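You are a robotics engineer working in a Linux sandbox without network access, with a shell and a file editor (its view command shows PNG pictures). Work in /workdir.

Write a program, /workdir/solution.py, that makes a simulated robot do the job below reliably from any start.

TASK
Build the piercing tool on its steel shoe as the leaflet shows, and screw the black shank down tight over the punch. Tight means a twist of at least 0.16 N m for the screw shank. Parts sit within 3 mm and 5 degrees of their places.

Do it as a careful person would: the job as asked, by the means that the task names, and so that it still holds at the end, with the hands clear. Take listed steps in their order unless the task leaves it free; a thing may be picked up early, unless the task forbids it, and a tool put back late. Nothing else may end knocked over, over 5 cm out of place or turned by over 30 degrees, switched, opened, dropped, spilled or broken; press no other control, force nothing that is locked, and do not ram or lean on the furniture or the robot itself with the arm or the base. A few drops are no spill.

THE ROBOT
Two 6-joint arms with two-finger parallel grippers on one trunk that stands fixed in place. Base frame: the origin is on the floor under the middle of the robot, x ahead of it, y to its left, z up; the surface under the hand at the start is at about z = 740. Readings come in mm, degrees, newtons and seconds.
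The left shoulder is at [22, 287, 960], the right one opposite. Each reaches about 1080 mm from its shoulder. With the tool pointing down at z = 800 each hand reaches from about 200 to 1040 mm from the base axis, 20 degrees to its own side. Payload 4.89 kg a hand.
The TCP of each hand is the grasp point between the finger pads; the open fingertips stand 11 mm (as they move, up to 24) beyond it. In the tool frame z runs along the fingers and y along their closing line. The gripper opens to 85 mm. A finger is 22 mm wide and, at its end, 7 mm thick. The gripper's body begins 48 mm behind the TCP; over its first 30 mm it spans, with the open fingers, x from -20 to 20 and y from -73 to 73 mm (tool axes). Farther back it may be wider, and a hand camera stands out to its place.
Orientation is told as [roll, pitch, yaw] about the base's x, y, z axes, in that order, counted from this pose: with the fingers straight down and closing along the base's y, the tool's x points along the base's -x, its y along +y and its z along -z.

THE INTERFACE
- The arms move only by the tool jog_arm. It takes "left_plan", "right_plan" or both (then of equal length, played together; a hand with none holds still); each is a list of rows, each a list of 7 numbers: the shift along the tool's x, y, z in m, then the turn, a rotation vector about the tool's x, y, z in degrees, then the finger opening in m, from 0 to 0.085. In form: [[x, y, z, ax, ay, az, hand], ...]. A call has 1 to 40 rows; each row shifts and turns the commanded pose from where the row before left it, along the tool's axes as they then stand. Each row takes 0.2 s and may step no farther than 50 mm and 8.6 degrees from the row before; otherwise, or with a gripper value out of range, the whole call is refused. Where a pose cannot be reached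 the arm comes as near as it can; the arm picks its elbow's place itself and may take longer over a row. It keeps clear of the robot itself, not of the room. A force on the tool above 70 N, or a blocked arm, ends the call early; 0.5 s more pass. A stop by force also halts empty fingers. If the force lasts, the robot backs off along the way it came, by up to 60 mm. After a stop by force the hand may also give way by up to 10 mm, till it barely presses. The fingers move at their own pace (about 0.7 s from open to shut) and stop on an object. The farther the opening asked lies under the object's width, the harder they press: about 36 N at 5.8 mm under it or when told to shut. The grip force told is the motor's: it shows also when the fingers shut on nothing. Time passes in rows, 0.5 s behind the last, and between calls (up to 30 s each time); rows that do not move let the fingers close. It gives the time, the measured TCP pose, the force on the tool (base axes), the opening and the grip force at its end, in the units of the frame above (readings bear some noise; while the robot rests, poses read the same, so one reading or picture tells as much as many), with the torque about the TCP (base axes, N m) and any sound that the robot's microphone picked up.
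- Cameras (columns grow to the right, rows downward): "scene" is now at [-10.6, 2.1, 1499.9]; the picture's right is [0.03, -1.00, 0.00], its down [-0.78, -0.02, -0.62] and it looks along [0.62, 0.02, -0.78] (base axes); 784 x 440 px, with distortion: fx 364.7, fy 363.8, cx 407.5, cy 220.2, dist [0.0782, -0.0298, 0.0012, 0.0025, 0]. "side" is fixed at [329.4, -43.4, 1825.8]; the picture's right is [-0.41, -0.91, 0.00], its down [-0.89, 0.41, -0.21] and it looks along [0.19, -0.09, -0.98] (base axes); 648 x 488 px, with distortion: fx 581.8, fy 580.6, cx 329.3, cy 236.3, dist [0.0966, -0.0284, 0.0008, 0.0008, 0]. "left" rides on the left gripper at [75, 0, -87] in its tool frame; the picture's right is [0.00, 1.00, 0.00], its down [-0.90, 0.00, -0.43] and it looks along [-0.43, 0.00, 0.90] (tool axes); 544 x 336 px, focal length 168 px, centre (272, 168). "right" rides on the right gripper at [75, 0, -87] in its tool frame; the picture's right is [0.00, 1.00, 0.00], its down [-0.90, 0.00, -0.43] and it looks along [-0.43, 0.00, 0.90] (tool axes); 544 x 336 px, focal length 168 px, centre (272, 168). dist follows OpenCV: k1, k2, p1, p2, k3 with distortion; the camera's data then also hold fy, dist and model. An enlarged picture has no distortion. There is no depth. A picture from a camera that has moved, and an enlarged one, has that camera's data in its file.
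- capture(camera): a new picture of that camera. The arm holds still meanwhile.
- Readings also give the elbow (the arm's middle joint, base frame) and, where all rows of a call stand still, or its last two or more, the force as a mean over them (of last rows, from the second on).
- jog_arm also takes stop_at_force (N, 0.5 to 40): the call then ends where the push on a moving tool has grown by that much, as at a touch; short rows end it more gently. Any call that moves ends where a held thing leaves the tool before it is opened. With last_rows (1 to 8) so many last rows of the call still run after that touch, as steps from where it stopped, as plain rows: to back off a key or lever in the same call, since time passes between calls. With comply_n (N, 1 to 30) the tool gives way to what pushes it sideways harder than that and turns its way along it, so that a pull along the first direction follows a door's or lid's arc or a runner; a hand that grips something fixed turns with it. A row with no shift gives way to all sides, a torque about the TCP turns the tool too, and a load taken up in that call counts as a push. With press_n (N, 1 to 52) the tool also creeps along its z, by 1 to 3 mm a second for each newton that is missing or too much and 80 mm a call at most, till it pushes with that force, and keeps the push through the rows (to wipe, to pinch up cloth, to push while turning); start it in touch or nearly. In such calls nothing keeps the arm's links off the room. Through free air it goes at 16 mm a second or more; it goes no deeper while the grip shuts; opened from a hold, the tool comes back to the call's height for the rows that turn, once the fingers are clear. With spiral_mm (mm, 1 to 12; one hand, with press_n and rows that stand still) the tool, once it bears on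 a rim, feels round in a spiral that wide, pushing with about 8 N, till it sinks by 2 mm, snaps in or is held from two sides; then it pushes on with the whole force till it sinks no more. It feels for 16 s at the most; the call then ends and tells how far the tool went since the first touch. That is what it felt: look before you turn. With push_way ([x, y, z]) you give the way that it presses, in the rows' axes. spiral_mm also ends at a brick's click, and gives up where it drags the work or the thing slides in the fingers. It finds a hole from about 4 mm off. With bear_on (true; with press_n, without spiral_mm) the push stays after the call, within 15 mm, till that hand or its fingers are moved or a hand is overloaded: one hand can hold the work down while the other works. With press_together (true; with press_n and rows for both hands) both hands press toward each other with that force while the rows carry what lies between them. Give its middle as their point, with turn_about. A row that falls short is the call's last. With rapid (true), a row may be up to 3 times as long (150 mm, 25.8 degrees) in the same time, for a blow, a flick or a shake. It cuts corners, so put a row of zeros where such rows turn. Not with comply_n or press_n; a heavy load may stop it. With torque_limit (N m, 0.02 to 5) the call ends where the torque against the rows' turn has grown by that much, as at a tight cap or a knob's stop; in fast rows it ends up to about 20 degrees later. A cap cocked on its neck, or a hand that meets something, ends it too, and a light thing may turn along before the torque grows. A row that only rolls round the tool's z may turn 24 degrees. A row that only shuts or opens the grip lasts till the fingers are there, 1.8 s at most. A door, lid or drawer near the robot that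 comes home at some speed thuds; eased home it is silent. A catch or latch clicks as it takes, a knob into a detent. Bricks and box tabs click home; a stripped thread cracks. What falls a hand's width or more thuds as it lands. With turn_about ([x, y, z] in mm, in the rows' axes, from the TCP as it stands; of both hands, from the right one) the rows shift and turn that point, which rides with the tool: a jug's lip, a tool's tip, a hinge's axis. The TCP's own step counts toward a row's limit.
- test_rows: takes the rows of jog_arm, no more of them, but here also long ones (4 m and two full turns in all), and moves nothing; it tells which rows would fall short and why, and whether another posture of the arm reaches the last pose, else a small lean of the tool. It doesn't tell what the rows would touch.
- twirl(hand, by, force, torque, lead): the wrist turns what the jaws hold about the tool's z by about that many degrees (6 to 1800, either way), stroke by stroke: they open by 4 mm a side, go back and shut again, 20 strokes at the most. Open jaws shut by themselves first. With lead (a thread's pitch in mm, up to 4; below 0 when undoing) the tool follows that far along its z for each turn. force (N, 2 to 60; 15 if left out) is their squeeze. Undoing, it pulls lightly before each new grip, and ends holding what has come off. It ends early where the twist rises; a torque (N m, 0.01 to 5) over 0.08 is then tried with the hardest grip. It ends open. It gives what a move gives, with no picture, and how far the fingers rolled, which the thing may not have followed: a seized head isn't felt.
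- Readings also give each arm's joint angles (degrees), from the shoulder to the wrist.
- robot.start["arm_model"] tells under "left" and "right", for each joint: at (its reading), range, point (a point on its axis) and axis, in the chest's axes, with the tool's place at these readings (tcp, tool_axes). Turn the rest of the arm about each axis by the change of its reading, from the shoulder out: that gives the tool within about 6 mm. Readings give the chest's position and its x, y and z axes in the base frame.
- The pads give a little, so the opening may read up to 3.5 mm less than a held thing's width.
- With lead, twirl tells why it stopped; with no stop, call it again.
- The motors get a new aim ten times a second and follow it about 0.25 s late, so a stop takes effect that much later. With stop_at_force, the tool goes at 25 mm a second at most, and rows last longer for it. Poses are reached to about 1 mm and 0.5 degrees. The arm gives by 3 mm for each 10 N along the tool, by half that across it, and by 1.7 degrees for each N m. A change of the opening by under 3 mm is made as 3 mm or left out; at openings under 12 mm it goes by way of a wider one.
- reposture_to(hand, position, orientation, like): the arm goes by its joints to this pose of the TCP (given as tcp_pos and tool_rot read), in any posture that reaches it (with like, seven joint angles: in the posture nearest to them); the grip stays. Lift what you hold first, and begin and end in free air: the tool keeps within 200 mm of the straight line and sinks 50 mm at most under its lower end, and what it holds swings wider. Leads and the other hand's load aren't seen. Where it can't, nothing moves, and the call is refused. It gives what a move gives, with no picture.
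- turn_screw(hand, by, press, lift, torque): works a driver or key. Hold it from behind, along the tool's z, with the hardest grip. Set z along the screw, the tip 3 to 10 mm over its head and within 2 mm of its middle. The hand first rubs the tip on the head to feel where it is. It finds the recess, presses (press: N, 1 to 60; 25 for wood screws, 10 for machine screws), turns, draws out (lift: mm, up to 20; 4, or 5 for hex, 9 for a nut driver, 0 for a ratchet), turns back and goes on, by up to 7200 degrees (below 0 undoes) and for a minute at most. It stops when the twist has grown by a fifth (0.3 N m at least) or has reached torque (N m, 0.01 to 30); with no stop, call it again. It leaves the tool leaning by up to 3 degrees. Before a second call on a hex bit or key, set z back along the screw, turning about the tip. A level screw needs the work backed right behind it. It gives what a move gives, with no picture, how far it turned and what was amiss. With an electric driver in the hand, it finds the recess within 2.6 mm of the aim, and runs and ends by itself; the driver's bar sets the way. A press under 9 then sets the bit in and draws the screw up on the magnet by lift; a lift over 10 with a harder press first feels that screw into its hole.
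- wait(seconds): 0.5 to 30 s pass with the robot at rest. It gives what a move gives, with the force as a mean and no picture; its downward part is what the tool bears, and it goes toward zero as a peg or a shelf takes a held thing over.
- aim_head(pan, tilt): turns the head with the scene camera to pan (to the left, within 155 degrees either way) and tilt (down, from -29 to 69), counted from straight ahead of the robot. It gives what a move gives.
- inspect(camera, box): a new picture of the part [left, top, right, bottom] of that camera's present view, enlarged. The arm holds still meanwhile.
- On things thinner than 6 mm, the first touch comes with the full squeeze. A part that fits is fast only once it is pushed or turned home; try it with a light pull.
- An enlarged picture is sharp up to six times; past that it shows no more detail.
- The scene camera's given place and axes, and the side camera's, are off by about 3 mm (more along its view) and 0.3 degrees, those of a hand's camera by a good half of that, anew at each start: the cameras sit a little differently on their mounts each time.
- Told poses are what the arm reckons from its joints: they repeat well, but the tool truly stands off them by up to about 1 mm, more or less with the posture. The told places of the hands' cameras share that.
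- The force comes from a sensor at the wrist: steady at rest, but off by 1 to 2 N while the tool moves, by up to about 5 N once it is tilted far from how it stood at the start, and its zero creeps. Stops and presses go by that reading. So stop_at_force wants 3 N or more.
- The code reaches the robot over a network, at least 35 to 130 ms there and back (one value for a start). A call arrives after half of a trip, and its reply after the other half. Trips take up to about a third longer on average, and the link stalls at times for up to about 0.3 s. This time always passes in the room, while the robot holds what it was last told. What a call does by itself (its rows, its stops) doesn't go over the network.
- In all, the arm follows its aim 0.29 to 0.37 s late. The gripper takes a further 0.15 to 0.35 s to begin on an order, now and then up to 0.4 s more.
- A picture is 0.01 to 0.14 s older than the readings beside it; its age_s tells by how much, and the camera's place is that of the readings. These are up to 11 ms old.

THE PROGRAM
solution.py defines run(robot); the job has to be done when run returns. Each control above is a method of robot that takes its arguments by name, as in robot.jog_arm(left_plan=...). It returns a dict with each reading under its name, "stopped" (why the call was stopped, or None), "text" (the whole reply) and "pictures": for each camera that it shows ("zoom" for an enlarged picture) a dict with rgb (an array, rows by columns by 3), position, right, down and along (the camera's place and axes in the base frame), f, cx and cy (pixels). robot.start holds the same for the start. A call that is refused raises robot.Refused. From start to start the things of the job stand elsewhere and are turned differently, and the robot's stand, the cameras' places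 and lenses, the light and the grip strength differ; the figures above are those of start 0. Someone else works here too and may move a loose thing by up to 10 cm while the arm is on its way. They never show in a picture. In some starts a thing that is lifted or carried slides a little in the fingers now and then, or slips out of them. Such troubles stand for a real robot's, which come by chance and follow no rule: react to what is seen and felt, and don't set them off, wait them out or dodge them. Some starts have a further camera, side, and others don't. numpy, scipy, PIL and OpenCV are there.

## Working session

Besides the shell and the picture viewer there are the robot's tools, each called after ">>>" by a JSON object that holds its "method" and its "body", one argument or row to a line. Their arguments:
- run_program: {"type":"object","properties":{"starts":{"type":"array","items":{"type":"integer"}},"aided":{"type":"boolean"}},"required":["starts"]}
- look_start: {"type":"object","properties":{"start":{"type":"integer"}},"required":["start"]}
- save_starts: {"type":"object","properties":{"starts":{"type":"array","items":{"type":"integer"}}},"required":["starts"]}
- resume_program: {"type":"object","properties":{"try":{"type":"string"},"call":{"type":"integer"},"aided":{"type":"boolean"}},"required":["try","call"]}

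Start 0 reads:
clock: 0.0
left_tcp_pos: [541.9, 143.0, 1089.8]
left_tool_rot: [0.0, 0.1, 0.1]
left_wrist_force: [0.0, 0.0, 0.0]
left_torque: [0.0, 0.0, 0.0]
left_grip_width: 85.3
left_gripper_force: 0.1
left_joint angles: [16.0, 6.9, 0.0, 90.4, 97.2, 90.0, 16.0]
left_elbow: [106.9, 398.9, 1382.1]
right_tcp_pos: [683.8, -342.5, 1043.7]
right_tool_rot: [0.1, 0.0, 0.0]
right_wrist_force: [0.0, 0.0, 0.0]
right_torque: [0.0, 0.0, 0.0]
right_grip_width: 85.3
right_gripper_force: 0.0
right_joint angles: [-5.3, 17.8, 0.0, 83.8, 101.6, 89.9, -5.3]
right_elbow: [190.0, -424.9, 1364.9]
chest position: [-0.1, 0.2, 960.0]
chest axes: [[1.0, 0.0, 0.0], [0.0, 1.0, 0.0], [0.0, 0.0, 1.0]]
head pan, tilt: [1.6, 51.7]
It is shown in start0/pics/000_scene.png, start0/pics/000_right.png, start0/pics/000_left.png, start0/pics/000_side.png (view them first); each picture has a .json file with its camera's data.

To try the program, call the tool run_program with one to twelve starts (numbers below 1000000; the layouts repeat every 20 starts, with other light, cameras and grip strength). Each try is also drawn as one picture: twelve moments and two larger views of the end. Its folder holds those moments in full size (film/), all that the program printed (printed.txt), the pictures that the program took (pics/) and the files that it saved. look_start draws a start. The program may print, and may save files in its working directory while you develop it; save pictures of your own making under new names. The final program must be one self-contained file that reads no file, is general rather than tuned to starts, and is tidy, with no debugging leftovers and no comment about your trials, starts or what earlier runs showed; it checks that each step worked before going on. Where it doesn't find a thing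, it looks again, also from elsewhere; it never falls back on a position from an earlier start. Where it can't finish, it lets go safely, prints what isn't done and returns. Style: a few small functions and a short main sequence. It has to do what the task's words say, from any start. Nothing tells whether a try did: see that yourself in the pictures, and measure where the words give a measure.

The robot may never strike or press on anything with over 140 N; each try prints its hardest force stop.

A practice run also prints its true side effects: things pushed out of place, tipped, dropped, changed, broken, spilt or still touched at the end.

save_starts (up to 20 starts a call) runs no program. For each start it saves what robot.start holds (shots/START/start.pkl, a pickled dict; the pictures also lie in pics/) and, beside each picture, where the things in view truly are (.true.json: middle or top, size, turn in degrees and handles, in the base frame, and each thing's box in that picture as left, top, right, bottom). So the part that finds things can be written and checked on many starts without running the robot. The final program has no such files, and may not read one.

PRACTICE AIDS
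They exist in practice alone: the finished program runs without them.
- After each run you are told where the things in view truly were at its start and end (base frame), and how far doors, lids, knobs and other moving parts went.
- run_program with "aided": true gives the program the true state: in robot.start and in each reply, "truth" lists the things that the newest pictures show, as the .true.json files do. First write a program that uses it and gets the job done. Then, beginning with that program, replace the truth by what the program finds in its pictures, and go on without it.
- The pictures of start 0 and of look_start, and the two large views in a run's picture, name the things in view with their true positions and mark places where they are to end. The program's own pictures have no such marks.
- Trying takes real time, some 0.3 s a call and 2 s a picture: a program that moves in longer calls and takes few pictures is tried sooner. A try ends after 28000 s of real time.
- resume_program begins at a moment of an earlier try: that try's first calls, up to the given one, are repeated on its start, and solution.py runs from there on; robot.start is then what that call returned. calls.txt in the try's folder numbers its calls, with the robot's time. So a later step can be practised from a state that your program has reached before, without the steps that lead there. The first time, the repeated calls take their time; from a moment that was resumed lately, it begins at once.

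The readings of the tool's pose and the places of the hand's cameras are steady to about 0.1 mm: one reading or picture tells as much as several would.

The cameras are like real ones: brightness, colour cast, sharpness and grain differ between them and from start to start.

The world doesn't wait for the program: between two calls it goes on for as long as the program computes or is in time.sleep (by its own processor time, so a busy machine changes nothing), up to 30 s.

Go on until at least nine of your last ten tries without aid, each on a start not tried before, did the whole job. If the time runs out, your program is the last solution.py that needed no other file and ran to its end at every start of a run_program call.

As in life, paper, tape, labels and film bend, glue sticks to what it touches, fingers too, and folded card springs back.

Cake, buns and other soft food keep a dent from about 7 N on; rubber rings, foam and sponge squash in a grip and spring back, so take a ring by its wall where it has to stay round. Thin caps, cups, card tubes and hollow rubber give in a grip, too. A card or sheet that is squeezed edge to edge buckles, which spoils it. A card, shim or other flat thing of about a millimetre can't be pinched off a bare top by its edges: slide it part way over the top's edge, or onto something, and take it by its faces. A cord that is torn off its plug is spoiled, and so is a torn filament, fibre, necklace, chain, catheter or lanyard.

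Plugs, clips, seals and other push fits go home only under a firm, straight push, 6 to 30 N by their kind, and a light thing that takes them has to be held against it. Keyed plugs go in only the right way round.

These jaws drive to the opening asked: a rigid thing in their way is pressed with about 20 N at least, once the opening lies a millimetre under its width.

```bash
cd /workdir; ls -laR . | head -60; cat start0/pics/*.json; nproc; free -g; python3 -c "import cv2, scipy, numpy, sys; print(sys.version, cv2.__version__, scipy.__version__, numpy.__version__)"
```

```text
.:
total 16
drwxr-xr-x  4 agent agent 4096 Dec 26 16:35 .
drwxr-xr-x 22 root  root  4096 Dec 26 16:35 ..
drwxr-xr-x  2 agent agent 4096 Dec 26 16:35 pics
drwxr-xr-x  3 agent agent 4096 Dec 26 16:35 start0

./pics:
total 8
drwxr-xr-x 2 agent agent 4096 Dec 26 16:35 .
drwxr-xr-x 4 agent agent 4096 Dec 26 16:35 ..

./start0:
total 12
drwxr-xr-x 3 agent agent 4096 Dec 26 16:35 .
drwxr-xr-x 4 agent agent 4096 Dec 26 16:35 ..
drwxr-xr-x 2 agent agent 4096 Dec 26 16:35 pics

./start0/pics:
total 1576
drwxr-xr-x 2 agent agent   4096 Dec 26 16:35 .
drwxr-xr-x 3 agent agent   4096 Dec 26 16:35 ..
-rw-r--r-- 1 agent agent    192 Jan  1  1970 000_left.json
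-rw-r--r-- 1 agent agent 295720 Jan  1  1970 000_left.png
-rw-r--r-- 1 agent agent    194 Jan  1  1970 000_right.json
-rw-r--r-- 1 agent agent 283963 Jan  1  1970 000_right.png
-rw-r--r-- 1 agent agent    270 Jan  1  1970 000_scene.json
-rw-r--r-- 1 agent agent 473865 Jan  1  1970 000_scene.png
-rw-r--r-- 1 agent agent    275 Jan  1  1970 000_side.json
-rw-r--r-- 1 agent agent 527413 Jan  1  1970 000_side.png
{"position": [467.4, 142.4, 1176.5], "right": [-0.0017, 1.0, 0.001], "down": [0.9037, 0.0012, 0.4283], "along": [0.4283, 0.0016, -0.9037], "f": 167.8, "cx": 272.0, "cy": 168.0, "age_s": 0.111}{"position": [608.4, -342.1, 1130.4], "right": [-0.0008, 1.0, 0.0015], "down": [0.9028, 0.0001, 0.4301], "along": [0.4301, 0.0017, -0.9028], "f": 167.8, "cx": 272.0, "cy": 168.0, "age_s": 0.102}{"position": [-10.6, 2.1, 1499.9], "right": [0.0272, -0.9996, 0.0], "down": [-0.7843, -0.0214, -0.62], "along": [0.6198, 0.0169, -0.7846], "f": 364.7, "cx": 407.5, "cy": 220.2, "fy": 363.8, "dist": [0.0782, -0.0298, 0.0012, 0.0025, 0], "model": "radial", "age_s": 0.122}{"position": [329.4, -43.4, 1825.8], "right": [-0.4145, -0.9101, 0.0], "down": [-0.8903, 0.4055, -0.2071], "along": [0.1885, -0.0858, -0.9783], "f": 581.8, "cx": 329.3, "cy": 236.3, "fy": 580.6, "dist": [0.0966, -0.0284, 0.0008, 0.0008, 0], "model": "radial", "age_s": 0.092}2
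               total        used        free      shared  buff/cache   available
Mem:               3           0           3           0           0           3
Swap:              0           0           0
3.13.15 (main, Aug  5 2026, 12:25:43) [GCC 15.3.0] 4.12.0 1.16.1 2.3.5
```

View /workdir/start0/pics/000_scene.png

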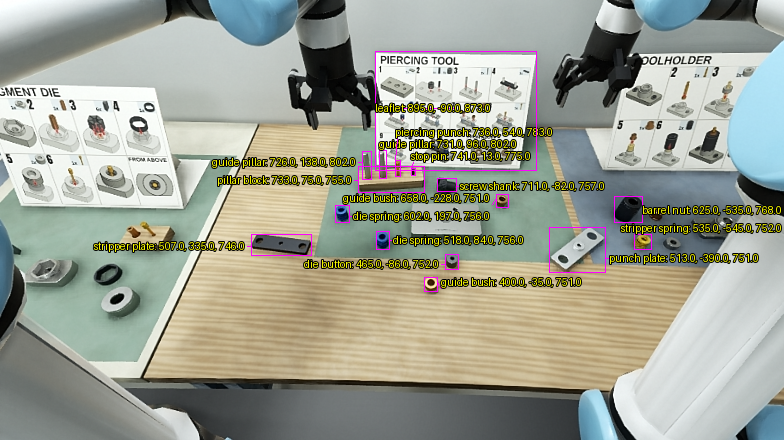

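View /workdir/start0/pics/000_right.png

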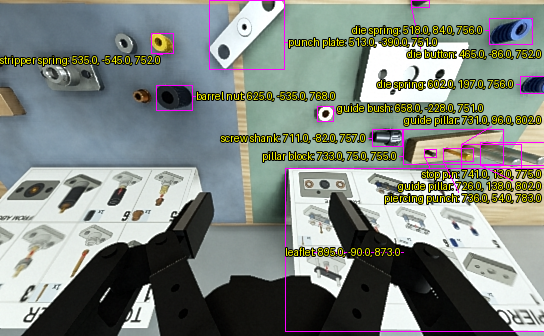

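View /workdir/start0/pics/000_left.png

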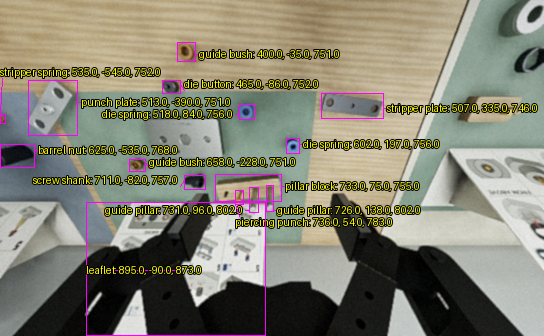

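View /workdir/start0/pics/000_side.png

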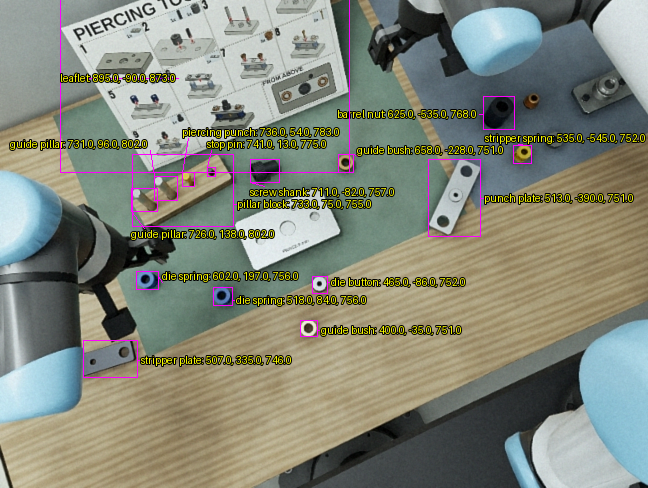

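>>> {"method": "save_starts", "body": {
  "starts": [0,1,2,3,4,5,6,7,8,9,10,11,12,13,14,15,16,17,18,19]
}}

```text
shots/0: start.pkl, pics/000_scene.true.json, pics/000_right.true.json, pics/000_left.true.json, pics/000_side.true.json
shots/1: start.pkl, pics/000_scene.true.json, pics/000_right.true.json, pics/000_left.true.json, pics/000_side.true.json
shots/2: start.pkl, pics/000_scene.true.json, pics/000_right.true.json, pics/000_left.true.json, pics/000_side.true.json
shots/3: start.pkl, pics/000_scene.true.json, pics/000_right.true.json, pics/000_left.true.json, pics/000_side.true.json
shots/4: start.pkl, pics/000_scene.true.json, pics/000_right.true.json, pics/000_left.true.json, pics/000_side.true.json
shots/5: start.pkl, pics/000_scene.true.json, pics/000_right.true.json, pics/000_left.true.json, pics/000_side.true.json
shots/6: start.pkl, pics/000_scene.true.json, pics/000_right.true.json, pics/000_left.true.json, pics/000_side.true.json
shots/7: start.pkl, pics/000_scene.true.json, pics/000_right.true.json, pics/000_left.true.json, pics/000_side.true.json
shots/8: start.pkl, pics/000_scene.true.json, pics/000_right.true.json, pics/000_left.true.json, pics/000_side.true.json
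shots/9: start.pkl, pics/000_scene.true.json, pics/000_right.true.json, pics/000_left.true.json, pics/000_side.true.json
shots/10: start.pkl, pics/000_scene.true.json, pics/000_right.true.json, pics/000_left.true.json, pics/000_side.true.json
shots/11: start.pkl, pics/000_scene.true.json, pics/000_right.true.json, pics/000_left.true.json, pics/000_side.true.json
shots/12: start.pkl, pics/000_scene.true.json, pics/000_right.true.json, pics/000_left.true.json, pics/000_side.true.json
shots/13: start.pkl, pics/000_scene.true.json, pics/000_right.true.json, pics/000_left.true.json, pics/000_side.true.json
shots/14: start.pkl, pics/000_scene.true.json, pics/000_right.true.json, pics/000_left.true.json, pics/000_side.true.json
shots/15: start.pkl, pics/000_scene.true.json, pics/000_right.true.json, pics/000_left.true.json, pics/000_side.true.json
shots/16: start.pkl, pics/000_scene.true.json, pics/000_right.true.json, pics/000_left.true.json, pics/000_side.true.json
shots/17: start.pkl, pics/000_scene.true.json, pics/000_right.true.json, pics/000_left.true.json, pics/000_side.true.json
shots/18: start.pkl, pics/000_scene.true.json, pics/000_right.true.json, pics/000_left.true.json, pics/000_side.true.json
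shots/19: start.pkl, pics/000_scene.true.json, pics/000_right.true.json, pics/000_left.true.json, pics/000_side.true.json
```

```bash
cd /workdir; cat > solution.py <<'E'
import numpy as np, pickle
def run(robot):
    s=robot.start
    print({k:v for k,v in s.items() if k not in('pictures',)})
    for box in ([370,45,545,175],[370,50,460,110],[450,50,540,110],[370,95,460,170],[450,95,540,170],[340,140,520,300]):
        r=robot.inspect(camera='scene',box=box)
        print(r['text'])
        print({k:(v.shape if k=='rgb' else v) for k,v in r['pictures']['zoom'].items()})
E
```

```text
(no output)
```

>>> {"method": "run_program", "body": {
  "starts": [0],
  "aided": true
}}

```text
start 0: the program ran to its end; ended at 0 s after 6 calls; force stops 0; side effects: none; picture: runs/002_start0/film.png
truly, at the start (base frame, mm): die button middle [465.0, -86.0, 752.0], turned -80.0 degrees; stop pin middle [741.0, 13.0, 775.0], turned -83.0 degrees; stripper plate middle [507.0, 335.0, 746.0], turned -97.0 degrees; guide pillar middle [726.0, 138.0, 802.0], turned -83.0 degrees; die spring middle [602.0, 197.0, 756.0], turned -112.0 degrees; guide bush middle [400.0, -35.0, 751.0], turned 1.0 degrees; guide pillar middle [731.0, 96.0, 802.0], turned -83.0 degrees; die spring middle [518.0, 84.0, 756.0], turned 59.0 degrees; guide bush middle [658.0, -228.0, 751.0], turned 11.0 degrees; punch plate middle [513.0, -390.0, 751.0], turned -51.0 degrees; piercing punch middle [736.0, 54.0, 783.0], turned -83.0 degrees; screw shank middle [711.0, -82.0, 757.0], turned -90.0 degrees; barrel nut middle [625.0, -535.0, 768.0], turned -90.0 degrees; stripper spring middle [535.0, -545.0, 752.0], turned -90.0 degrees; pillar block middle [733.0, 75.0, 755.0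], turned -83.0 degrees; leaflet middle [895.0, -90.0, 873.0], turned -91.0 degrees
truly, at the end (base frame, mm): die button middle [465.0, -86.0, 752.0], turned -80.0 degrees; stop pin middle [741.0, 13.0, 775.0], turned -83.0 degrees; stripper plate middle [507.0, 335.0, 746.0], turned -97.0 degrees; guide pillar middle [726.0, 138.0, 802.0], turned -83.0 degrees; die spring middle [602.0, 197.0, 756.0], turned -112.0 degrees; guide bush middle [400.0, -35.0, 751.0], turned 1.0 degrees; guide pillar middle [731.0, 96.0, 802.0], turned -83.0 degrees; die spring middle [518.0, 84.0, 756.0], turned 59.0 degrees; guide bush middle [658.0, -228.0, 751.0], turned 11.0 degrees; punch plate middle [513.0, -390.0, 751.0], turned -51.0 degrees; piercing punch middle [736.0, 54.0, 783.0], turned -83.0 degrees; screw shank middle [711.0, -82.0, 757.0], turned -90.0 degrees; barrel nut middle [625.0, -535.0, 768.0], turned -90.0 degrees; stripper spring middle [535.0, -545.0, 752.0], turned -90.0 degrees; pillar block middle [733.0, 75.0, 755.0], turned -83.0 degrees; leaflet middle [895.0, -90.0, 873.0], turned -91.0 degrees
.81, 0.0, 83.81, 101.63, 89.92, -5.26], 'range': [[-170.0, 170.0], [-95.0, 112.0], [0.0, 0.0], [2.0, 164.0], [-66.0, 273.0], [-170.0, 170.0], [-175.0, 175.0]], 'point': [[60.0, -420.0, 0.0], [72.7, -282.6, 0.0], [72.7, -282.6, 0.0], [190.1, -424.9, 404.6], [572.4, -460.1, 325.7], [584.1, -333.7, 325.7], [683.7, -342.7, 225.7]], 'axis': [[0.0, 0.0, 1.0], [0.0917, 0.9958, 0.0], [0.0, 0.0, 0.0], [0.0917, 0.9958, 0.0], [-0.0917, -0.9958, 0.0], [-0.9958, 0.0917, -0.0002], [0.0004, 0.0014, -1.0]], 'slides': [False, False, False, False, False, False, False], 'tcp': [683.7, -342.5, 83.7], 'tool_axes': [[-1.0, -0.0001, -0.0004], [-0.0001, 1.0, 0.0014], [0.0004, 0.0014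, -1.0]]}}}
3.45 times; it has an f, cx and cy of its own
{'position': array([ -10.6,    2.1, 1499.9]), 'right': array([ 0.0272, -0.9996,  0.    ]), 'down': array([-0.7843, -0.0214, -0.62  ]), 'along': array([ 0.6198,  0.0169, -0.7846]), 'f': 1260.0, 'cx': 222.3, 'cy': 598.2, 'age_s': 0.111, 'rgb': (443, 784, 3)}
7.55 times; it has an f, cx and cy of its own
{'position': array([ -10.6,    2.1, 1499.9]), 'right': array([ 0.0272, -0.9996,  0.    ]), 'down': array([-0.7843, -0.0214, -0.62  ]), 'along': array([ 0.6198,  0.0169, -0.7846]), 'f': 2753.1, 'cx': 336.6, 'cy': 1270.6, 'age_s': 0.105, 'rgb': (443, 784, 3)}
7.48 times; it has an f, cx and cy of its own
{'position': array([ -10.6,    2.1, 1499.9]), 'right': array([ 0.0272, -0.9996,  0.    ]), 'down': array([-0.7843, -0.0214, -0.62  ]), 'along': array([ 0.6198,  0.0169, -0.7846]), 'f': 2727.0, 'cx': -250.6, 'cy': 1256.7, 'age_s': 0.121, 'rgb': (443, 784, 3)}
5.96 times; it has an f, cx and cy of its own
{'position': array([ -10.6,    2.1, 1499.9]), 'right': array([ 0.0272, -0.9996,  0.    ]), 'down': array([-0.7843, -0.0214, -0.62  ]), 'along': array([ 0.6198,  0.0169, -0.7846]), 'f': 2175.0, 'cx': 347.7, 'cy': 742.8, 'age_s': 0.114, 'rgb': (443, 784, 3)}
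5.94 times; it has an f, cx and cy of its own
{'position': array([ -10.6,    2.1, 1499.9]), 'right': array([ 0.0272, -0.9996,  0.    ]), 'down': array([-0.7843, -0.0214, -0.62  ]), 'along': array([ 0.6198,  0.0169, -0.7846]), 'f': 2168.0, 'cx': -121.6, 'cy': 739.4, 'age_s': 0.107, 'rgb': (443, 784, 3)}
2.78 times; it has an f, cx and cy of its own
{'position': array([ -10.6,    2.1, 1499.9]), 'right': array([ 0.0272, -0.9996,  0.    ]), 'down': array([-0.7843, -0.0214, -0.62  ]), 'along': array([ 0.6198,  0.0169, -0.7846]), 'f': 1012.5, 'cx': 330.8, 'cy': 222.4, 'age_s': 0.11, 'rgb': (443, 784, 3)}
```

```bash
cd /workdir; ls -R runs | head -50; cat runs/002_start0/calls.txt; cat runs/002_start0/printed.txt | head -c 5000; echo; cat shots/0/pics/000_scene.true.json
```

```text
runs:
002_start0

runs/002_start0:
calls.txt
film
film.png
pics
printed.txt
solution.py

runs/002_start0/film:
00_0s.png
01_0s.png
02_0s.png
03_0s.png
04_0s.png
05_0s.png
06_0s.png
07_0s.png
08_0s.png
09_0s.png
10_0s.png
11_0s.png

runs/002_start0/pics:
000_left.json
000_left.png
000_right.json
000_right.png
000_scene.json
000_scene.png
000_side.json
000_side.png
001_zoom.json
001_zoom.png
002_zoom.json
002_zoom.png
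003_zoom.json
003_zoom.png
004_zoom.json
004_zoom.png
005_zoom.json
005_zoom.png
006_zoom.json
006_zoom.png
1 0.1 s inspect
2 0.1 s inspect
3 0.2 s inspect
4 0.3 s inspect
5 0.3 s inspect
6 0.4 s inspect
{'stopped': None, 'text': 'clock: 0.0\nleft_tcp_pos: [541.9, 143.0, 1089.8]\nleft_tool_rot: [0.0, 0.1, 0.1]\nleft_wrist_force: [0.0, 0.0, 0.0]\nleft_torque: [0.0, 0.0, 0.0]\nleft_grip_width: 85.3\nleft_gripper_force: 0.1\nleft_joint angles: [16.0, 6.9, 0.0, 90.4, 97.2, 90.0, 16.0]\nleft_elbow: [106.9, 398.9, 1382.1]\nright_tcp_pos: [683.8, -342.5, 1043.7]\nright_tool_rot: [0.1, 0.0, 0.0]\nright_wrist_force: [0.0, 0.0, 0.0]\nright_torque: [0.0, 0.0, 0.0]\nright_grip_width: 85.3\nright_gripper_force: 0.0\nright_joint angles: [-5.3, 17.8, 0.0, 83.8, 101.6, 89.9, -5.3]\nright_elbow: [190.0, -424.9, 1364.9]\nchest position: [-0.1, 0.2, 960.0]\nchest axes: [[1.0, 0.0, 0.0], [0.0, 1.0, 0.0], [0.0, 0.0, 1.0]]\nhead pan, tilt: [1.6, 51.7]', 'clock': 0.0, 'left_tcp_pos': [541.9, 143.0, 1089.8], 'left_tool_rot': [0.0, 0.1, 0.1], 'left_wrist_force': [0.0, 0.0, 0.0], 'left_torque': [0.0, 0.0, 0.0], 'left_grip_width': 85.3, 'left_gripper_force': 0.1, 'left_joint angles': [16.0, 6.9, 0.0, 90.4, 97.2, 90.0, 16.0], 'left_elbow': [106.9, 398.9, 1382.1], 'right_tcp_pos': [683.8, -342.5, 1043.7], 'right_tool_rot': [0.1, 0.0, 0.0], 'right_wrist_force': [0.0, 0.0, 0.0], 'right_torque': [0.0, 0.0, 0.0], 'right_grip_width': 85.3, 'right_gripper_force': 0.0, 'right_joint angles': [-5.3, 17.8, 0.0, 83.8, 101.6, 89.9, -5.3], 'right_elbow': [190.0, -424.9, 1364.9], 'chest position': [-0.1, 0.2, 960.0], 'chest axes': [[1.0, 0.0, 0.0], [0.0, 1.0, 0.0], [0.0, 0.0, 1.0]], 'head pan, tilt': [1.6, 51.7], 'truth': [{'name': 'die button', 'centre': [465.0, -86.0, 752.0], 'size': [27.0, 27.0, 24.0], 'yaw':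 -80.0, 'tilt': 0, 'foot_top_z': [740.0, 764.0]}, {'name': 'stop pin', 'centre': [741.0, 13.0, 775.0], 'size': [10.0, 10.0, 30.0], 'yaw': -83.0, 'tilt': 0, 'foot_top_z': [760.0, 790.0]}, {'name': 'stripper plate', 'centre': [507.0, 335.0, 746.0], 'size': [140.0, 38.0, 12.0], 'yaw': -97.0, 'tilt': 0, 'foot_top_z': [740.0, 752.0]}, {'name': 'guide pillar', 'centre': [726.0, 138.0, 802.0], 'size': [16.0, 16.0, 113.0], 'yaw': -83.0, 'tilt': 0, 'foot_top_z': [746.0, 859.0]}, {'name': 'die spring', 'centre': [602.0, 197.0, 756.0], 'size': [30.0, 30.0, 32.0], 'yaw': -112.0, 'tilt': 0, 'foot_top_z': [740.0, 772.0]}, {'name': 'guide bush', 'centre': [400.0, -35.0, 751.0], 'size': [30.0, 30.0, 23.0], 'yaw': 1.0, 'tilt': 0, 'foot_top_z': [740.0, 763.0]}, {'name': 'guide pillar', 'centre': [731.0, 96.0, 802.0], 'size': [16.0, 16.0, 113.0], 'yaw': -83.0, 'tilt': 0, 'foot_top_z': [746.0, 859.0]}, {'name': 'die spring', 'centre': [518.0, 84.0, 756.0], 'size': [30.0, 30.0, 32.0], 'yaw': 59.0, 'tilt': 0, 'foot_top_z': [740.0, 772.0]}, {'name': 'guide bush', 'centre': [658.0, -228.0, 751.0], 'size': [30.0, 30.0, 23.0], 'yaw': 11.0, 'tilt': 0, 'foot_top_z': [740.0, 763.0]}, {'name': 'punch plate', 'centre': [513.0, -390.0, 751.0], 'size': [148.0, 44.0, 22.0], 'yaw': -51.0, 'tilt': 0, 'foot_top_z': [740.0, 762.0]}, {'name': 'piercing punch', 'centre': [736.0, 54.0, 783.0], 'size': [14.0, 14.0, 74.0], 'yaw': -83.0, 'tilt': 0, 'foot_top_z': [746.0, 820.0]}, {'name': 'screw shank', 'centre': [711.0, -82.0, 757.0], 'size': [36.0, 36.0, 48.0], 'yaw': -90.0, 'tilt': 102, 'foot_top_z': [734.0, 780.0]}, {'name': 'barrel nut', 'centre': [625.0, -535.0, 768.0], 'size': [42.0, 42.0, 57.0], 'yaw': -90.0, 'tilt': 0, 'foot_top_z': [740.0, 797.0]}, {'name': 'stripper spring', 'centre': [535.0, -545.0, 752.0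], 'size': [26.0, 26.0, 24.0], 'yaw': -90.0, 'tilt': 0, 'foot_top_z': [740.0, 764.0]}, {'name': 'pillar block', 'centre': [733.0, 75.0, 755.0], 'size': [182.0, 56.0, 30.0], 'yaw': -83.0, 'tilt': 0, 'foot_top_z': [740.0, 770.0]}, {'name': 'leaflet', 'centre': [895.0, -90.0, 873.0], 'size': [420.0, 193.0, 265.0], 'yaw': -91.0, 'tilt': 0, 'foot_top_z': [740.0, 1005.0]}], 'arm_model': {'left': {'at': [15.96, 6.9, 0.0, 90.43, 97.23, 90.02, 16.03], 'range': [[-170.0, 170.0], [-95.0, 112.0], [0.0, 0.0], [2.0, 164.0], [-66.0, 273.0], [-170.0, 170.0], [-175.0, 175.0]], 'point': [[60.0, 420.0, 0.0], [22.1, 287.3, 0.0], [22.1, 287.3, 0.0], [107.1, 399.2, 421.9], [480.9, 292.3, 371.9], [446.0, 170.2, 371.9], [542.0, 142.8, 271.7]], 'axis': [[0.0, 0.0, -1.0], [0.275, 0.9614, 0.0], [0.0, 0.0, 0.0], [0.275, 0.9614, 0.0], [-0.275, -0.9614, 0.0], [0.9614, -0.275, -0.0018], [0.0016, -0.0008, 1.0]], 'slides': [False, False, False, False, False, False, False], 'tcp': [541.8, 142.9, 129.7], 'tool_axes': [[-1.0, -0.0012, 0.0016], [-0.0012, 1.0, 0.0008], [-0.0016, 0.0008, -1.0]]}, 'right': {'at': [-5.26, 17.81, 0.0, 83.81, 101.63, 89.92, -5.26], 'range': [[-170.0, 170.0], [-95.0, 112.0], [0.0, 0.0], [2.0, 164.0], [-66.0, 273.0], [-170.0, 170.0], [-175.0, 175.0]], 'point': [[60.0, -420.0, 0.0], [72.7, -282.6, 0.0], [72.7, -282.6, 0.0], [190.1, -424.9, 404.6], [572.4, -460.1, 325.7], [584.1, -333.7, 325.7], [683.7, -342.7, 225.7]], 'axis': [[0.0, 0.0, 1.0], [0.0917, 0.9958, 0.0], [0.0, 0.0, 0.0], [0.0917, 0.9958, 0.0], [-0.0917, -0.9958, 0.0], [-0.9958, 0.0917, -0.0002], [0.0004, 0.0014, -1.0]], 'sl
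{"time_s": 0.0, "things": [{"name": "die button", "centre": [465.0, -86.0, 752.0], "size": [27.0, 27.0, 24.0], "yaw": -80.0, "tilt": 0, "foot_top_z": [740.0, 764.0], "box": [445, 254, 458, 269]}, {"name": "stop pin", "centre": [741.0, 13.0, 775.0], "size": [10.0, 10.0, 30.0], "yaw": -83.0, "tilt": 0, "foot_top_z": [760.0, 790.0], "box": [411, 168, 415, 175]}, {"name": "stripper plate", "centre": [507.0, 335.0, 746.0], "size": [140.0, 38.0, 12.0], "yaw": -97.0, "tilt": 0, "foot_top_z": [740.0, 752.0], "box": [251, 234, 311, 255]}, {"name": "guide pillar", "centre": [726.0, 138.0, 802.0], "size": [16.0, 16.0, 113.0], "yaw": -83.0, "tilt": 0, "foot_top_z": [746.0, 859.0], "box": [362, 151, 371, 179]}, {"name": "die spring", "centre": [602.0, 197.0, 756.0], "size": [30.0, 30.0, 32.0], "yaw": -112.0, "tilt": 0, "foot_top_z": [740.0, 772.0], "box": [335, 205, 349, 222]}, {"name": "guide bush", "centre": [400.0, -35.0, 751.0], "size": [30.0, 30.0, 23.0], "yaw": 1.0, "tilt": 0, "foot_top_z": [740.0, 763.0], "box": [424, 277, 437, 291]}, {"name": "guide pillar", "centre": [731.0, 96.0, 802.0], "size": [16.0, 16.0, 113.0], "yaw": -83.0, "tilt": 0, "foot_top_z": [746.0, 859.0], "box": [379, 150, 386, 178]}, {"name": "die spring", "centre": [518.0, 84.0, 756.0], "size": [30.0, 30.0, 32.0], "yaw": 59.0, "tilt": 0, "foot_top_z": [740.0, 772.0], "box": [376, 231, 389, 249]}, {"name": "guide bush", "centre": [658.0, -228.0, 751.0], "size": [30.0, 30.0, 23.0], "yaw": 11.0, "tilt": 0, "foot_top_z": [740.0, 763.0], "box": [496, 194, 508, 207]}, {"name": "punch plate", "centre": [513.0, -390.0, 751.0], "size": [148.0, 44.0, 22.0], "yaw": -51.0, "tilt": 0, "foot_top_z": [740.0, 762.0], "box": [549, 227, 605, 272]}, {"name": "piercing punch", "centre": [736.0, 54.0, 783.0], "size": [14.0, 14.0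, 74.0], "yaw": -83.0, "tilt": 0, "foot_top_z": [746.0, 820.0], "box": [395, 160, 400, 176]}, {"name": "screw shank", "centre": [711.0, -82.0, 757.0], "size": [36.0, 36.0, 48.0], "yaw": -90.0, "tilt": 102, "foot_top_z": [734.0, 780.0], "box": [437, 178, 456, 191]}, {"name": "barrel nut", "centre": [625.0, -535.0, 768.0], "size": [42.0, 42.0, 57.0], "yaw": -90.0, "tilt": 0, "foot_top_z": [740.0, 797.0], "box": [614, 196, 642, 222]}, {"name": "stripper spring", "centre": [535.0, -545.0, 752.0], "size": [26.0, 26.0, 24.0], "yaw": -90.0, "tilt": 0, "foot_top_z": [740.0, 764.0], "box": [634, 234, 651, 249]}, {"name": "pillar block", "centre": [733.0, 75.0, 755.0], "size": [182.0, 56.0, 30.0], "yaw": -83.0, "tilt": 0, "foot_top_z": [740.0, 770.0], "box": [358, 166, 424, 192]}, {"name": "leaflet", "centre": [895.0, -90.0, 873.0], "size": [420.0, 193.0, 265.0], "yaw": -91.0, "tilt": 0, "foot_top_z": [740.0, 1005.0], "box": [375, 51, 536, 170]}]}
```

View /workdir/runs/002_start0/pics/001_zoom.png

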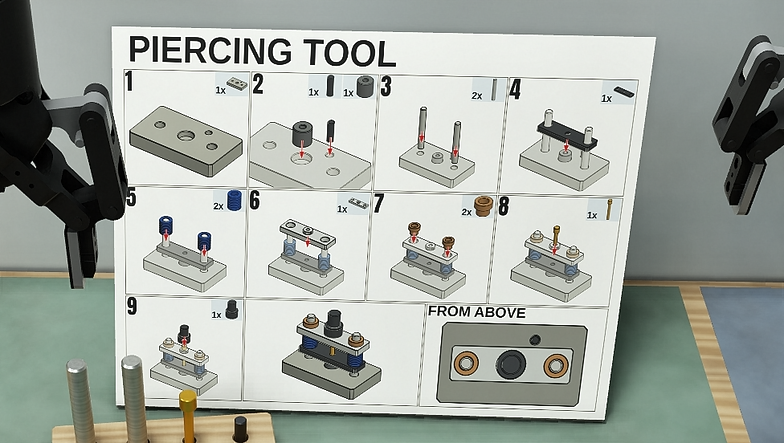

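View /workdir/runs/002_start0/pics/002_zoom.png

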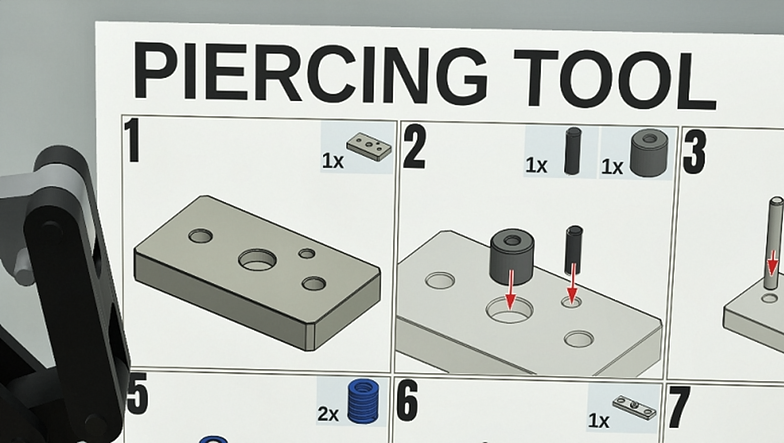

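View /workdir/runs/002_start0/pics/003_zoom.png

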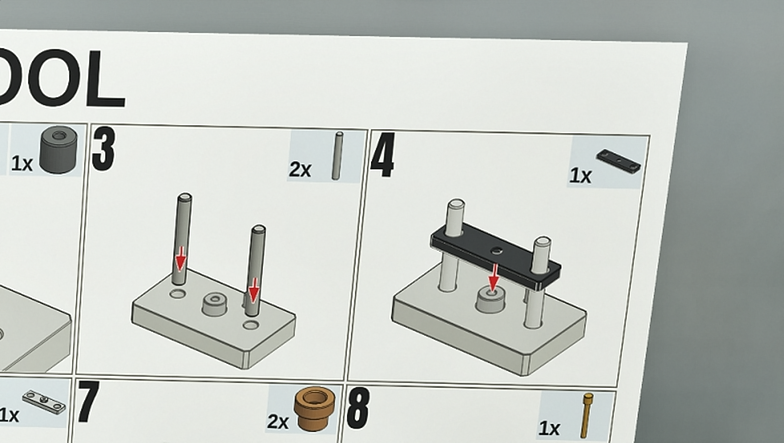

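View /workdir/runs/002_start0/pics/004_zoom.png

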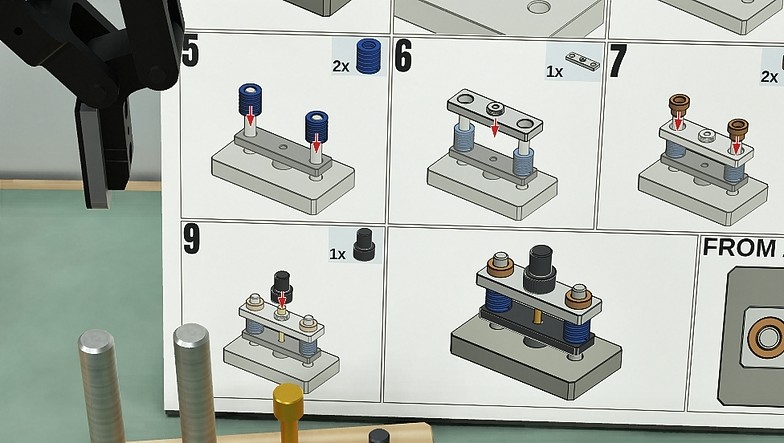

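View /workdir/runs/002_start0/pics/006_zoom.png

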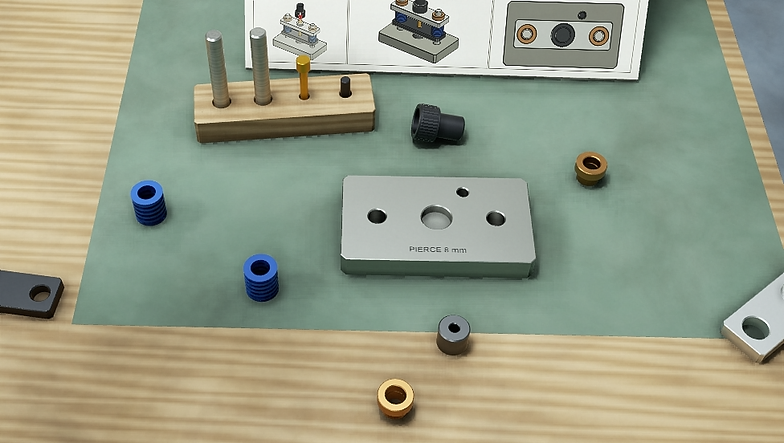

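```bash
cd /workdir; cat > tab.py <<'E'
import pickle, json, glob
for s in range(20):
    d=pickle.load(open(f'shots/{s}/start.pkl','rb'))
    th={}
    for f in glob.glob(f'shots/{s}/pics/*.true.json'):
        for t in json.load(open(f))['things']:
            th[(t['name'],tuple(t['centre']))]=t
    print('==',s,list(d['pictures']),d['left_tcp_pos'],d['right_tcp_pos'],d['head pan, tilt'],d['chest position'],d['left_tool_rot'],d['right_tool_rot'])
    print('; '.join(f"{k[0]} {[int(c) for c in k[1]]} y{t['yaw']:.0f}"+(f" T{t['tilt']}" if t['tilt'] else '') for k,t in sorted(th.items())))
E
python3 tab.py
```

```text
== 0 ['scene', 'right', 'left', 'side'] [541.9, 143.0, 1089.8] [683.8, -342.5, 1043.7] [1.6, 51.7] [-0.1, 0.2, 960.0] [0.0, 0.1, 0.1] [0.1, 0.0, 0.0]
barrel nut [625, -535, 768] y-90; die button [465, -86, 752] y-80; die spring [518, 84, 756] y59; die spring [602, 197, 756] y-112; guide bush [400, -35, 751] y1; guide bush [658, -228, 751] y11; guide pillar [726, 138, 802] y-83; guide pillar [731, 96, 802] y-83; leaflet [895, -90, 873] y-91; piercing punch [736, 54, 783] y-83; pillar block [733, 75, 755] y-83; punch plate [513, -390, 751] y-51; screw shank [711, -82, 757] y-90 T102; stop pin [741, 13, 775] y-83; stripper plate [507, 335, 746] y-97; stripper spring [535, -545, 752] y-90
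== 1 ['scene', 'right', 'left', 'side'] [730.0, 323.7, 987.0] [579.6, -177.5, 1031.4] [-3.9, 54.7] [-0.1, 0.0, 959.9] [-0.1, 0.0, 0.0] [0.0, 0.0, 0.0]
core pin [515, 589, 779] y-90; die button [622, 172, 752] y-162; die shoe [585, -125, 753] y-90; die spring [530, 193, 756] y67; die spring [560, 118, 756] y161; guide bush [383, -270, 751] y-59; guide bush [691, -250, 751] y119; guide pillar [700, 143, 802] y-84; guide pillar [705, 102, 802] y-84; leaflet [896, -199, 873] y-91; piercing punch [710, 60, 783] y-84; pillar block [707, 81, 755] y-84; punch plate [426, -112, 751] y125; screw shank [690, -144, 757] y155 T102; stop pin [714, 18, 775] y-84; stripper plate [358, 90, 746] y-162
== 2 ['scene', 'right', 'left', 'side'] [521.4, 206.2, 1080.1] [711.4, -261.2, 996.5] [5.9, 52.2] [0.1, -0.0, 960.0] [0.0, 0.0, 0.0] [0.0, 0.0, -0.1]
barrel nut [625, -485, 768] y-90; die button [706, -178, 752] y15; die shoe [585, -25, 753] y-90; die spring [498, 300, 756] y23; die spring [556, 102, 756] y141; guide bush [455, -147, 751] y-154; guide bush [575, -166, 751] y21; guide pillar [662, 265, 802] y-102; guide pillar [671, 306, 802] y-102; leaflet [878, -39, 873] y-92; piercing punch [653, 224, 783] y-102; pillar block [658, 244, 755] y-102; punch plate [680, -341, 751] y-174; screw shank [556, -239, 757] y-173 T102; stop pin [644, 183, 775] y-102; stripper plate [453, 131, 746] y55
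== 3 ['scene', 'right', 'left', 'side'] [640.3, 406.6, 1040.0] [555.2, -78.3, 1004.6] [8.2, 51.8] [0.1, -0.2, 960.1] [0.0, 0.0, 0.0] [0.0, -0.1, 0.0]
barrel nut [625, -385, 768] y-90; die button [616, 431, 752] y-77; die shoe [585, 75, 753] y-90; die spring [401, 276, 756] y113; die spring [436, 143, 756] y-166; guide bush [411, 16, 751] y-101; guide bush [769, -216, 751] y-75; guide pillar [693, 224, 802] y-97; guide pillar [698, 266, 802] y-97; leaflet [900, 16, 873] y-90; piercing punch [688, 183, 783] y-97; pillar block [690, 204, 755] y-97; punch plate [623, -188, 751] y-144; screw shank [494, 132, 757] y159 T102; stop pin [683, 141, 775] y-97; stripper plate [539, 257, 746] y111
== 4 ['scene', 'right', 'left', 'side'] [671.4, 347.4, 1066.0] [645.2, -232.7, 1015.1] [0.8, 54.3] [-0.1, 0.1, 960.0] [0.0, 0.0, 0.0] [0.0, 0.0, 0.0]
barrel nut [625, -535, 768] y-90; die button [450, -50, 752] y83; die shoe [585, -75, 753] y-90; die spring [370, -54, 756] y-165; die spring [395, 247, 756] y-52; guide bush [422, -155, 751] y17; guide bush [433, -246, 751] y-169; guide pillar [580, 224, 802] y-67; guide pillar [597, 185, 802] y-67; leaflet [892, -93, 873] y-89; piercing punch [613, 146, 783] y-67; pillar block [605, 166, 755] y-67; punch plate [607, -259, 751] y-112; screw shank [642, -405, 757] y107 T102; stop pin [629, 107, 775] y-67; stripper plate [736, -163, 746] y75
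== 5 ['scene', 'right', 'left', 'side'] [518.5, 214.3, 1066.2] [571.5, -248.6, 1051.1] [-0.5, 49.0] [0.1, 0.1, 960.1] [0.0, 0.0, 0.0] [0.0, 0.0, 0.0]
die button [660, 107, 752] y40; die shoe [735, -125, 753] y-90; die spring [609, -7, 756] y-33; die spring [724, 139, 756] y-18; guide bush [745, -265, 751] y44; guide bush [858, -111, 751] y-79; guide pillar [867, 189, 802] y-79; guide pillar [875, 148, 802] y-79; piercing punch [882, 107, 783] y-79; punch plate [584, -257, 751] y61; screw shank [626, -143, 757] y-27 T102; stop pin [890, 65, 775] y-79; stripper plate [491, -89, 746] y-146
== 6 ['scene', 'right', 'left', 'side'] [497.4, 325.1, 1048.9] [553.3, -90.1, 992.3] [6.9, 48.9] [0.2, -0.1, 960.1] [0.0, 0.1, 0.1] [0.0, -0.1, 0.0]
barrel nut [725, -385, 768] y-90; die button [773, 193, 752] y-128; die shoe [685, 75, 753] y-90; die spring [596, 211, 756] y-134; die spring [780, 67, 756] y108; guide bush [509, -57, 751] y5; guide bush [776, -43, 751] y125; guide pillar [740, 346, 802] y-108; guide pillar [753, 386, 802] y-108; piercing punch [727, 306, 783] y-108; pillar block [733, 326, 755] y-108; punch plate [642, -227, 751] y-50; screw shank [684, -97, 757] y-154 T102; stop pin [713, 266, 775] y-108; stripper plate [448, 243, 746] y77; stripper spring [635, -395, 752] y-90
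== 7 ['scene', 'right', 'left', 'side'] [570.0, 235.9, 1074.3] [516.4, -218.1, 1030.0] [3.4, 41.2] [-0.0, 0.0, 959.9] [0.0, 0.0, 0.0] [0.0, 0.0, 0.0]
barrel nut [675, -535, 768] y-90; die button [717, 301, 752] y138; die shoe [635, -75, 753] y-90; die spring [595, 131, 756] y-86; die spring [768, -35, 756] y-169; guide bush [533, -140, 751] y-41; guide bush [539, -2, 751] y-40; guide pillar [793, 188, 802] y-94; guide pillar [796, 230, 802] y-94; piercing punch [790, 146, 783] y-94; pillar block [792, 167, 755] y-94; punch plate [670, -349, 751] y-20; screw shank [772, -143, 757] y-100 T102; stop pin [787, 104, 775] y-94; stripper plate [678, 132, 746] y82; stripper spring [585, -545, 752] y-90
== 8 ['scene', 'right', 'left', 'side'] [533.2, 172.8, 1007.2] [549.2, -295.7, 1036.0] [-4.6, 49.5] [0.1, 0.1, 959.9] [0.0, 0.0, 0.0] [0.0, 0.1, 0.0]
barrel nut [725, -535, 768] y-90; die button [801, -209, 752] y-73; die shoe [685, -75, 753] y-90; die spring [611, 293, 756] y15; die spring [650, 141, 756] y90; guide bush [833, -273, 751] y140; guide bush [838, -35, 751] y-53; guide pillar [805, 175, 802] y-95; guide pillar [809, 217, 802] y-95; piercing punch [802, 133, 783] y-95; pillar block [804, 154, 755] y-95; punch plate [622, -257, 751] y-166; screw shank [521, -115, 757] y-144 T102; stop pin [798, 91, 775] y-95; stripper plate [547, 21, 746] y-179; stripper spring [635, -545, 752] y-90
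== 9 ['scene', 'right', 'left', 'side'] [555.5, 290.6, 1006.9] [538.1, -158.4, 1060.1] [-5.9, 54.2] [-0.0, -0.3, 960.0] [0.1, 0.0, 0.1] [0.0, 0.0, 0.0]
core pin [515, 639, 779] y-90; die button [686, -2, 752] y-165; die shoe [585, -75, 753] y-90; die spring [468, -18, 756] y15; die spring [574, 66, 756] y75; guide bush [464, -366, 751] y46; guide bush [672, -176, 751] y98; guide pillar [659, 237, 802] y-68; guide pillar [675, 198, 802] y-68; leaflet [878, -116, 873] y-95; piercing punch [691, 159, 783] y-68; pillar block [683, 179, 755] y-68; punch plate [605, -275, 751] y95; screw shank [459, -85, 757] y-3 T102; stop pin [707, 120, 775] y-68; stripper plate [432, 144, 746] y-66
== 10 ['scene', 'right', 'left', 'side'] [517.5, 414.4, 1057.6] [606.9, -103.6, 1051.4] [6.3, 50.2] [-0.0, -0.2, 960.1] [0.0, 0.0, 0.0] [0.0, 0.0, 0.0]
core pin [515, 739, 779] y-90; die button [588, 355, 752] y-51; die shoe [585, 25, 753] y-90; die spring [548, 296, 756] y46; die spring [621, 228, 756] y171; guide bush [423, 63, 751] y-125; guide bush [488, -20, 751] y47; guide pillar [727, 333, 802] y-88; guide pillar [728, 291, 802] y-88; leaflet [895, 25, 873] y-89; piercing punch [729, 249, 783] y-88; pillar block [728, 270, 755] y-88; punch plate [601, -287, 751] y-118; screw shank [706, 120, 757] y-95 T102; stop pin [730, 207, 775] y-88; stripper plate [525, 158, 746] y-179
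== 11 ['scene', 'right', 'left', 'side'] [622.8, 387.4, 1013.5] [557.4, -65.1, 1029.9] [13.0, 49.9] [-0.1, -0.2, 960.0] [0.0, 0.0, 0.0] [-0.1, 0.0, 0.1]
barrel nut [675, -385, 768] y-90; die button [385, 165, 752] y84; die shoe [635, 75, 753] y-90; die spring [482, 143, 756] y163; die spring [562, 282, 756] y128; guide bush [442, -6, 751] y31; guide bush [627, -68, 751] y-68; guide pillar [752, 338, 802] y-83; guide pillar [757, 296, 802] y-83; piercing punch [763, 254, 783] y-83; pillar block [760, 275, 755] y-83; punch plate [730, -155, 751] y-103; screw shank [663, 209, 757] y-71 T102; stop pin [768, 213, 775] y-83; stripper plate [600, 465, 746] y-67; stripper spring [585, -395, 752] y-90
== 12 ['scene', 'right', 'left', 'side'] [557.9, 454.4, 1069.9] [623.1, -112.8, 1045.9] [0.8, 48.8] [0.1, 0.0, 959.9] [0.0, -0.1, 0.0] [0.0, 0.1, -0.1]
barrel nut [725, -385, 768] y-90; die button [663, 248, 752] y172; die shoe [685, 75, 753] y-90; die spring [495, 110, 756] y20; die spring [573, 185, 756] y140; guide bush [624, -75, 751] y134; guide bush [778, -4, 751] y110; guide pillar [798, 331, 802] y-121; guide pillar [819, 367, 802] y-121; piercing punch [776, 295, 783] y-121; pillar block [787, 313, 755] y-121; punch plate [701, -220, 751] y4; screw shank [813, -102, 757] y-112 T102; stop pin [754, 259, 775] y-121; stripper plate [791, 129, 746] y76; stripper spring [635, -395, 752] y-90
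== 13 ['scene', 'right', 'left', 'side'] [574.7, 307.9, 1085.8] [671.1, -227.1, 1037.3] [-0.7, 47.8] [0.1, 0.1, 960.0] [0.0, 0.0, 0.0] [0.0, 0.0, 0.0]
barrel nut [725, -535, 768] y-90; die button [598, 130, 752] y166; die shoe [685, -75, 753] y-90; die spring [701, 87, 756] y129; die spring [789, -175, 756] y160; guide bush [542, -321, 751] y-5; guide bush [818, -55, 751] y121; guide pillar [839, 136, 802] y-91; guide pillar [840, 178, 802] y-91; leaflet [989, -75, 873] y-90; piercing punch [838, 94, 783] y-91; punch plate [793, -304, 751] y58; screw shank [498, -245, 757] y135 T102; stop pin [837, 52, 775] y-91; stripper plate [604, 257, 746] y64; stripper spring [635, -545, 752] y-90
== 14 ['scene', 'right', 'left', 'side'] [539.8, 253.1, 1041.2] [637.2, -250.3, 1048.9] [-5.0, 50.3] [0.1, 0.3, 960.0] [-0.1, 0.1, -0.1] [0.0, 0.0, 0.0]
core pin [565, 589, 779] y-90; die button [626, 237, 752] y-60; die shoe [635, -125, 753] y-90; die spring [553, -75, 756] y2; die spring [715, 311, 756] y168; guide bush [491, -426, 751] y149; guide bush [785, 24, 751] y-50; guide pillar [676, 111, 802] y-106; guide pillar [687, 152, 802] y-106; leaflet [942, -83, 873] y-89; piercing punch [664, 71, 783] y-106; pillar block [670, 91, 755] y-106; punch plate [647, -344, 751] y57; screw shank [770, -383, 757] y143 T102; stop pin [653, 30, 775] y-106; stripper plate [494, 147, 746] y128
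== 15 ['scene', 'right', 'left', 'side'] [544.8, 478.5, 1056.1] [585.9, -91.5, 1033.0] [0.5, 52.2] [-0.2, -0.0, 959.9] [0.0, 0.0, 0.0] [0.0, 0.0, 0.1]
core pin [515, 739, 779] y-90; die button [407, 258, 752] y-42; die shoe [585, 25, 753] y-90; die spring [482, 3, 756] y108; die spring [660, 366, 756] y-164; guide bush [497, -173, 751] y-177; guide bush [609, -238, 751] y-53; guide pillar [735, 283, 802] y-87; guide pillar [737, 241, 802] y-87; leaflet [891, 53, 873] y-92; piercing punch [739, 199, 783] y-87; pin block [515, 760, 753] y-90; punch plate [679, -71, 751] y-90; screw shank [673, -289, 757] y71 T102; stop pin [741, 157, 775] y-87; stripper plate [571, 255, 746] y123
== 16 ['scene', 'right', 'left', 'side'] [647.3, 377.8, 1034.7] [664.6, -144.1, 997.8] [6.7, 51.0] [-0.0, 0.0, 960.0] [0.0, 0.0, 0.1] [0.0, 0.0, 0.0]
barrel nut [675, -435, 768] y-90; die button [542, 201, 752] y-141; die shoe [635, 25, 753] y-90; die spring [749, 57, 756] y-61; die spring [757, 125, 756] y155; guide bush [622, 220, 751] y36; guide bush [651, -243, 751] y-130; guide pillar [780, 282, 802] y-107; guide pillar [792, 322, 802] y-107; leaflet [939, 25, 873] y-90; piercing punch [768, 241, 783] y-107; pillar block [774, 261, 755] y-107; punch plate [772, -224, 751] y100; screw shank [540, -149, 757] y94 T102; stop pin [756, 201, 775] y-107; stripper plate [375, 136, 746] y-115
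== 17 ['scene', 'right', 'left', 'side'] [516.2, 219.0, 1091.4] [635.9, -273.0, 1042.3] [-3.3, 54.3] [0.0, -0.1, 960.1] [0.0, 0.0, 0.1] [0.3, -0.2, -0.1]
barrel nut [625, -585, 768] y-90; die button [551, 99, 752] y-104; die shoe [585, -125, 753] y-90; die spring [418, -95, 756] y27; die spring [518, 30, 756] y-132; guide bush [383, -12, 751] y54; guide bush [702, -178, 751] y19; guide pillar [719, 159, 802] y-81; guide pillar [725, 117, 802] y-81; leaflet [896, -129, 873] y-89; piercing punch [732, 76, 783] y-81; pillar block [729, 96, 755] y-81; punch plate [613, -285, 751] y8; screw shank [725, -64, 757] y174 T102; stop pin [738, 34, 775] y-81; stripper plate [314, 52, 746] y-81
== 18 ['scene', 'right', 'left', 'side'] [594.8, 269.0, 1042.1] [626.5, -196.5, 1043.6] [4.9, 50.1] [-0.0, -0.0, 960.0] [-0.1, 0.0, 0.0] [0.0, 0.0, 0.0]
barrel nut [725, -485, 768] y-90; die button [595, -208, 752] y-161; die shoe [685, -25, 753] y-90; die spring [597, -43, 756] y-165; die spring [608, 286, 756] y-47; guide bush [730, -286, 751] y98; guide bush [804, -267, 751] y-64; guide pillar [729, 274, 802] y-84; guide pillar [734, 232, 802] y-84; piercing punch [738, 190, 783] y-84; pillar block [736, 211, 755] y-84; punch plate [782, -126, 751] y91; screw shank [665, -193, 757] y-5 T102; stop pin [743, 149, 775] y-84; stripper plate [491, 67, 746] y-146; stripper spring [635, -495, 752] y-90
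== 19 ['scene', 'right', 'left', 'side'] [550.2, 107.0, 1003.1] [657.4, -441.8, 1054.5] [-1.3, 50.4] [0.1, -0.1, 960.0] [0.0, 0.0, 0.0] [0.0, 0.0, 0.0]
barrel nut [675, -585, 768] y-90; die button [699, -283, 752] y-168; die shoe [635, -125, 753] y-90; die spring [439, -128, 756] y-152; die spring [450, 130, 756] y-62; guide bush [478, -44, 751] y8; guide bush [485, -182, 751] y98; guide pillar [790, 84, 802] y-94; guide pillar [793, 126, 802] y-94; piercing punch [787, 42, 783] y-94; pillar block [789, 63, 755] y-94; punch plate [749, -395, 751] y43; screw shank [751, -84, 757] y-12 T102; stop pin [784, 0, 775] y-94; stripper plate [657, 171, 746] y124; stripper spring [585, -595, 752] y-90
```

```bash
cd /workdir; python3 -c "
import cv2, numpy as np
for k in range(0,20,6):
    ims=[cv2.imread(f'shots/{s}/pics/000_scene.png') for s in range(k,min(k+6,20))]
    while len(ims)<6: ims.append(np.zeros_like(ims[0]))
    cv2.imwrite(f'pics/m{k}.png',np.vstack([np.hstack(ims[i:i+2]) for i in (0,2,4)]))
"
```

```text
(no output)
```

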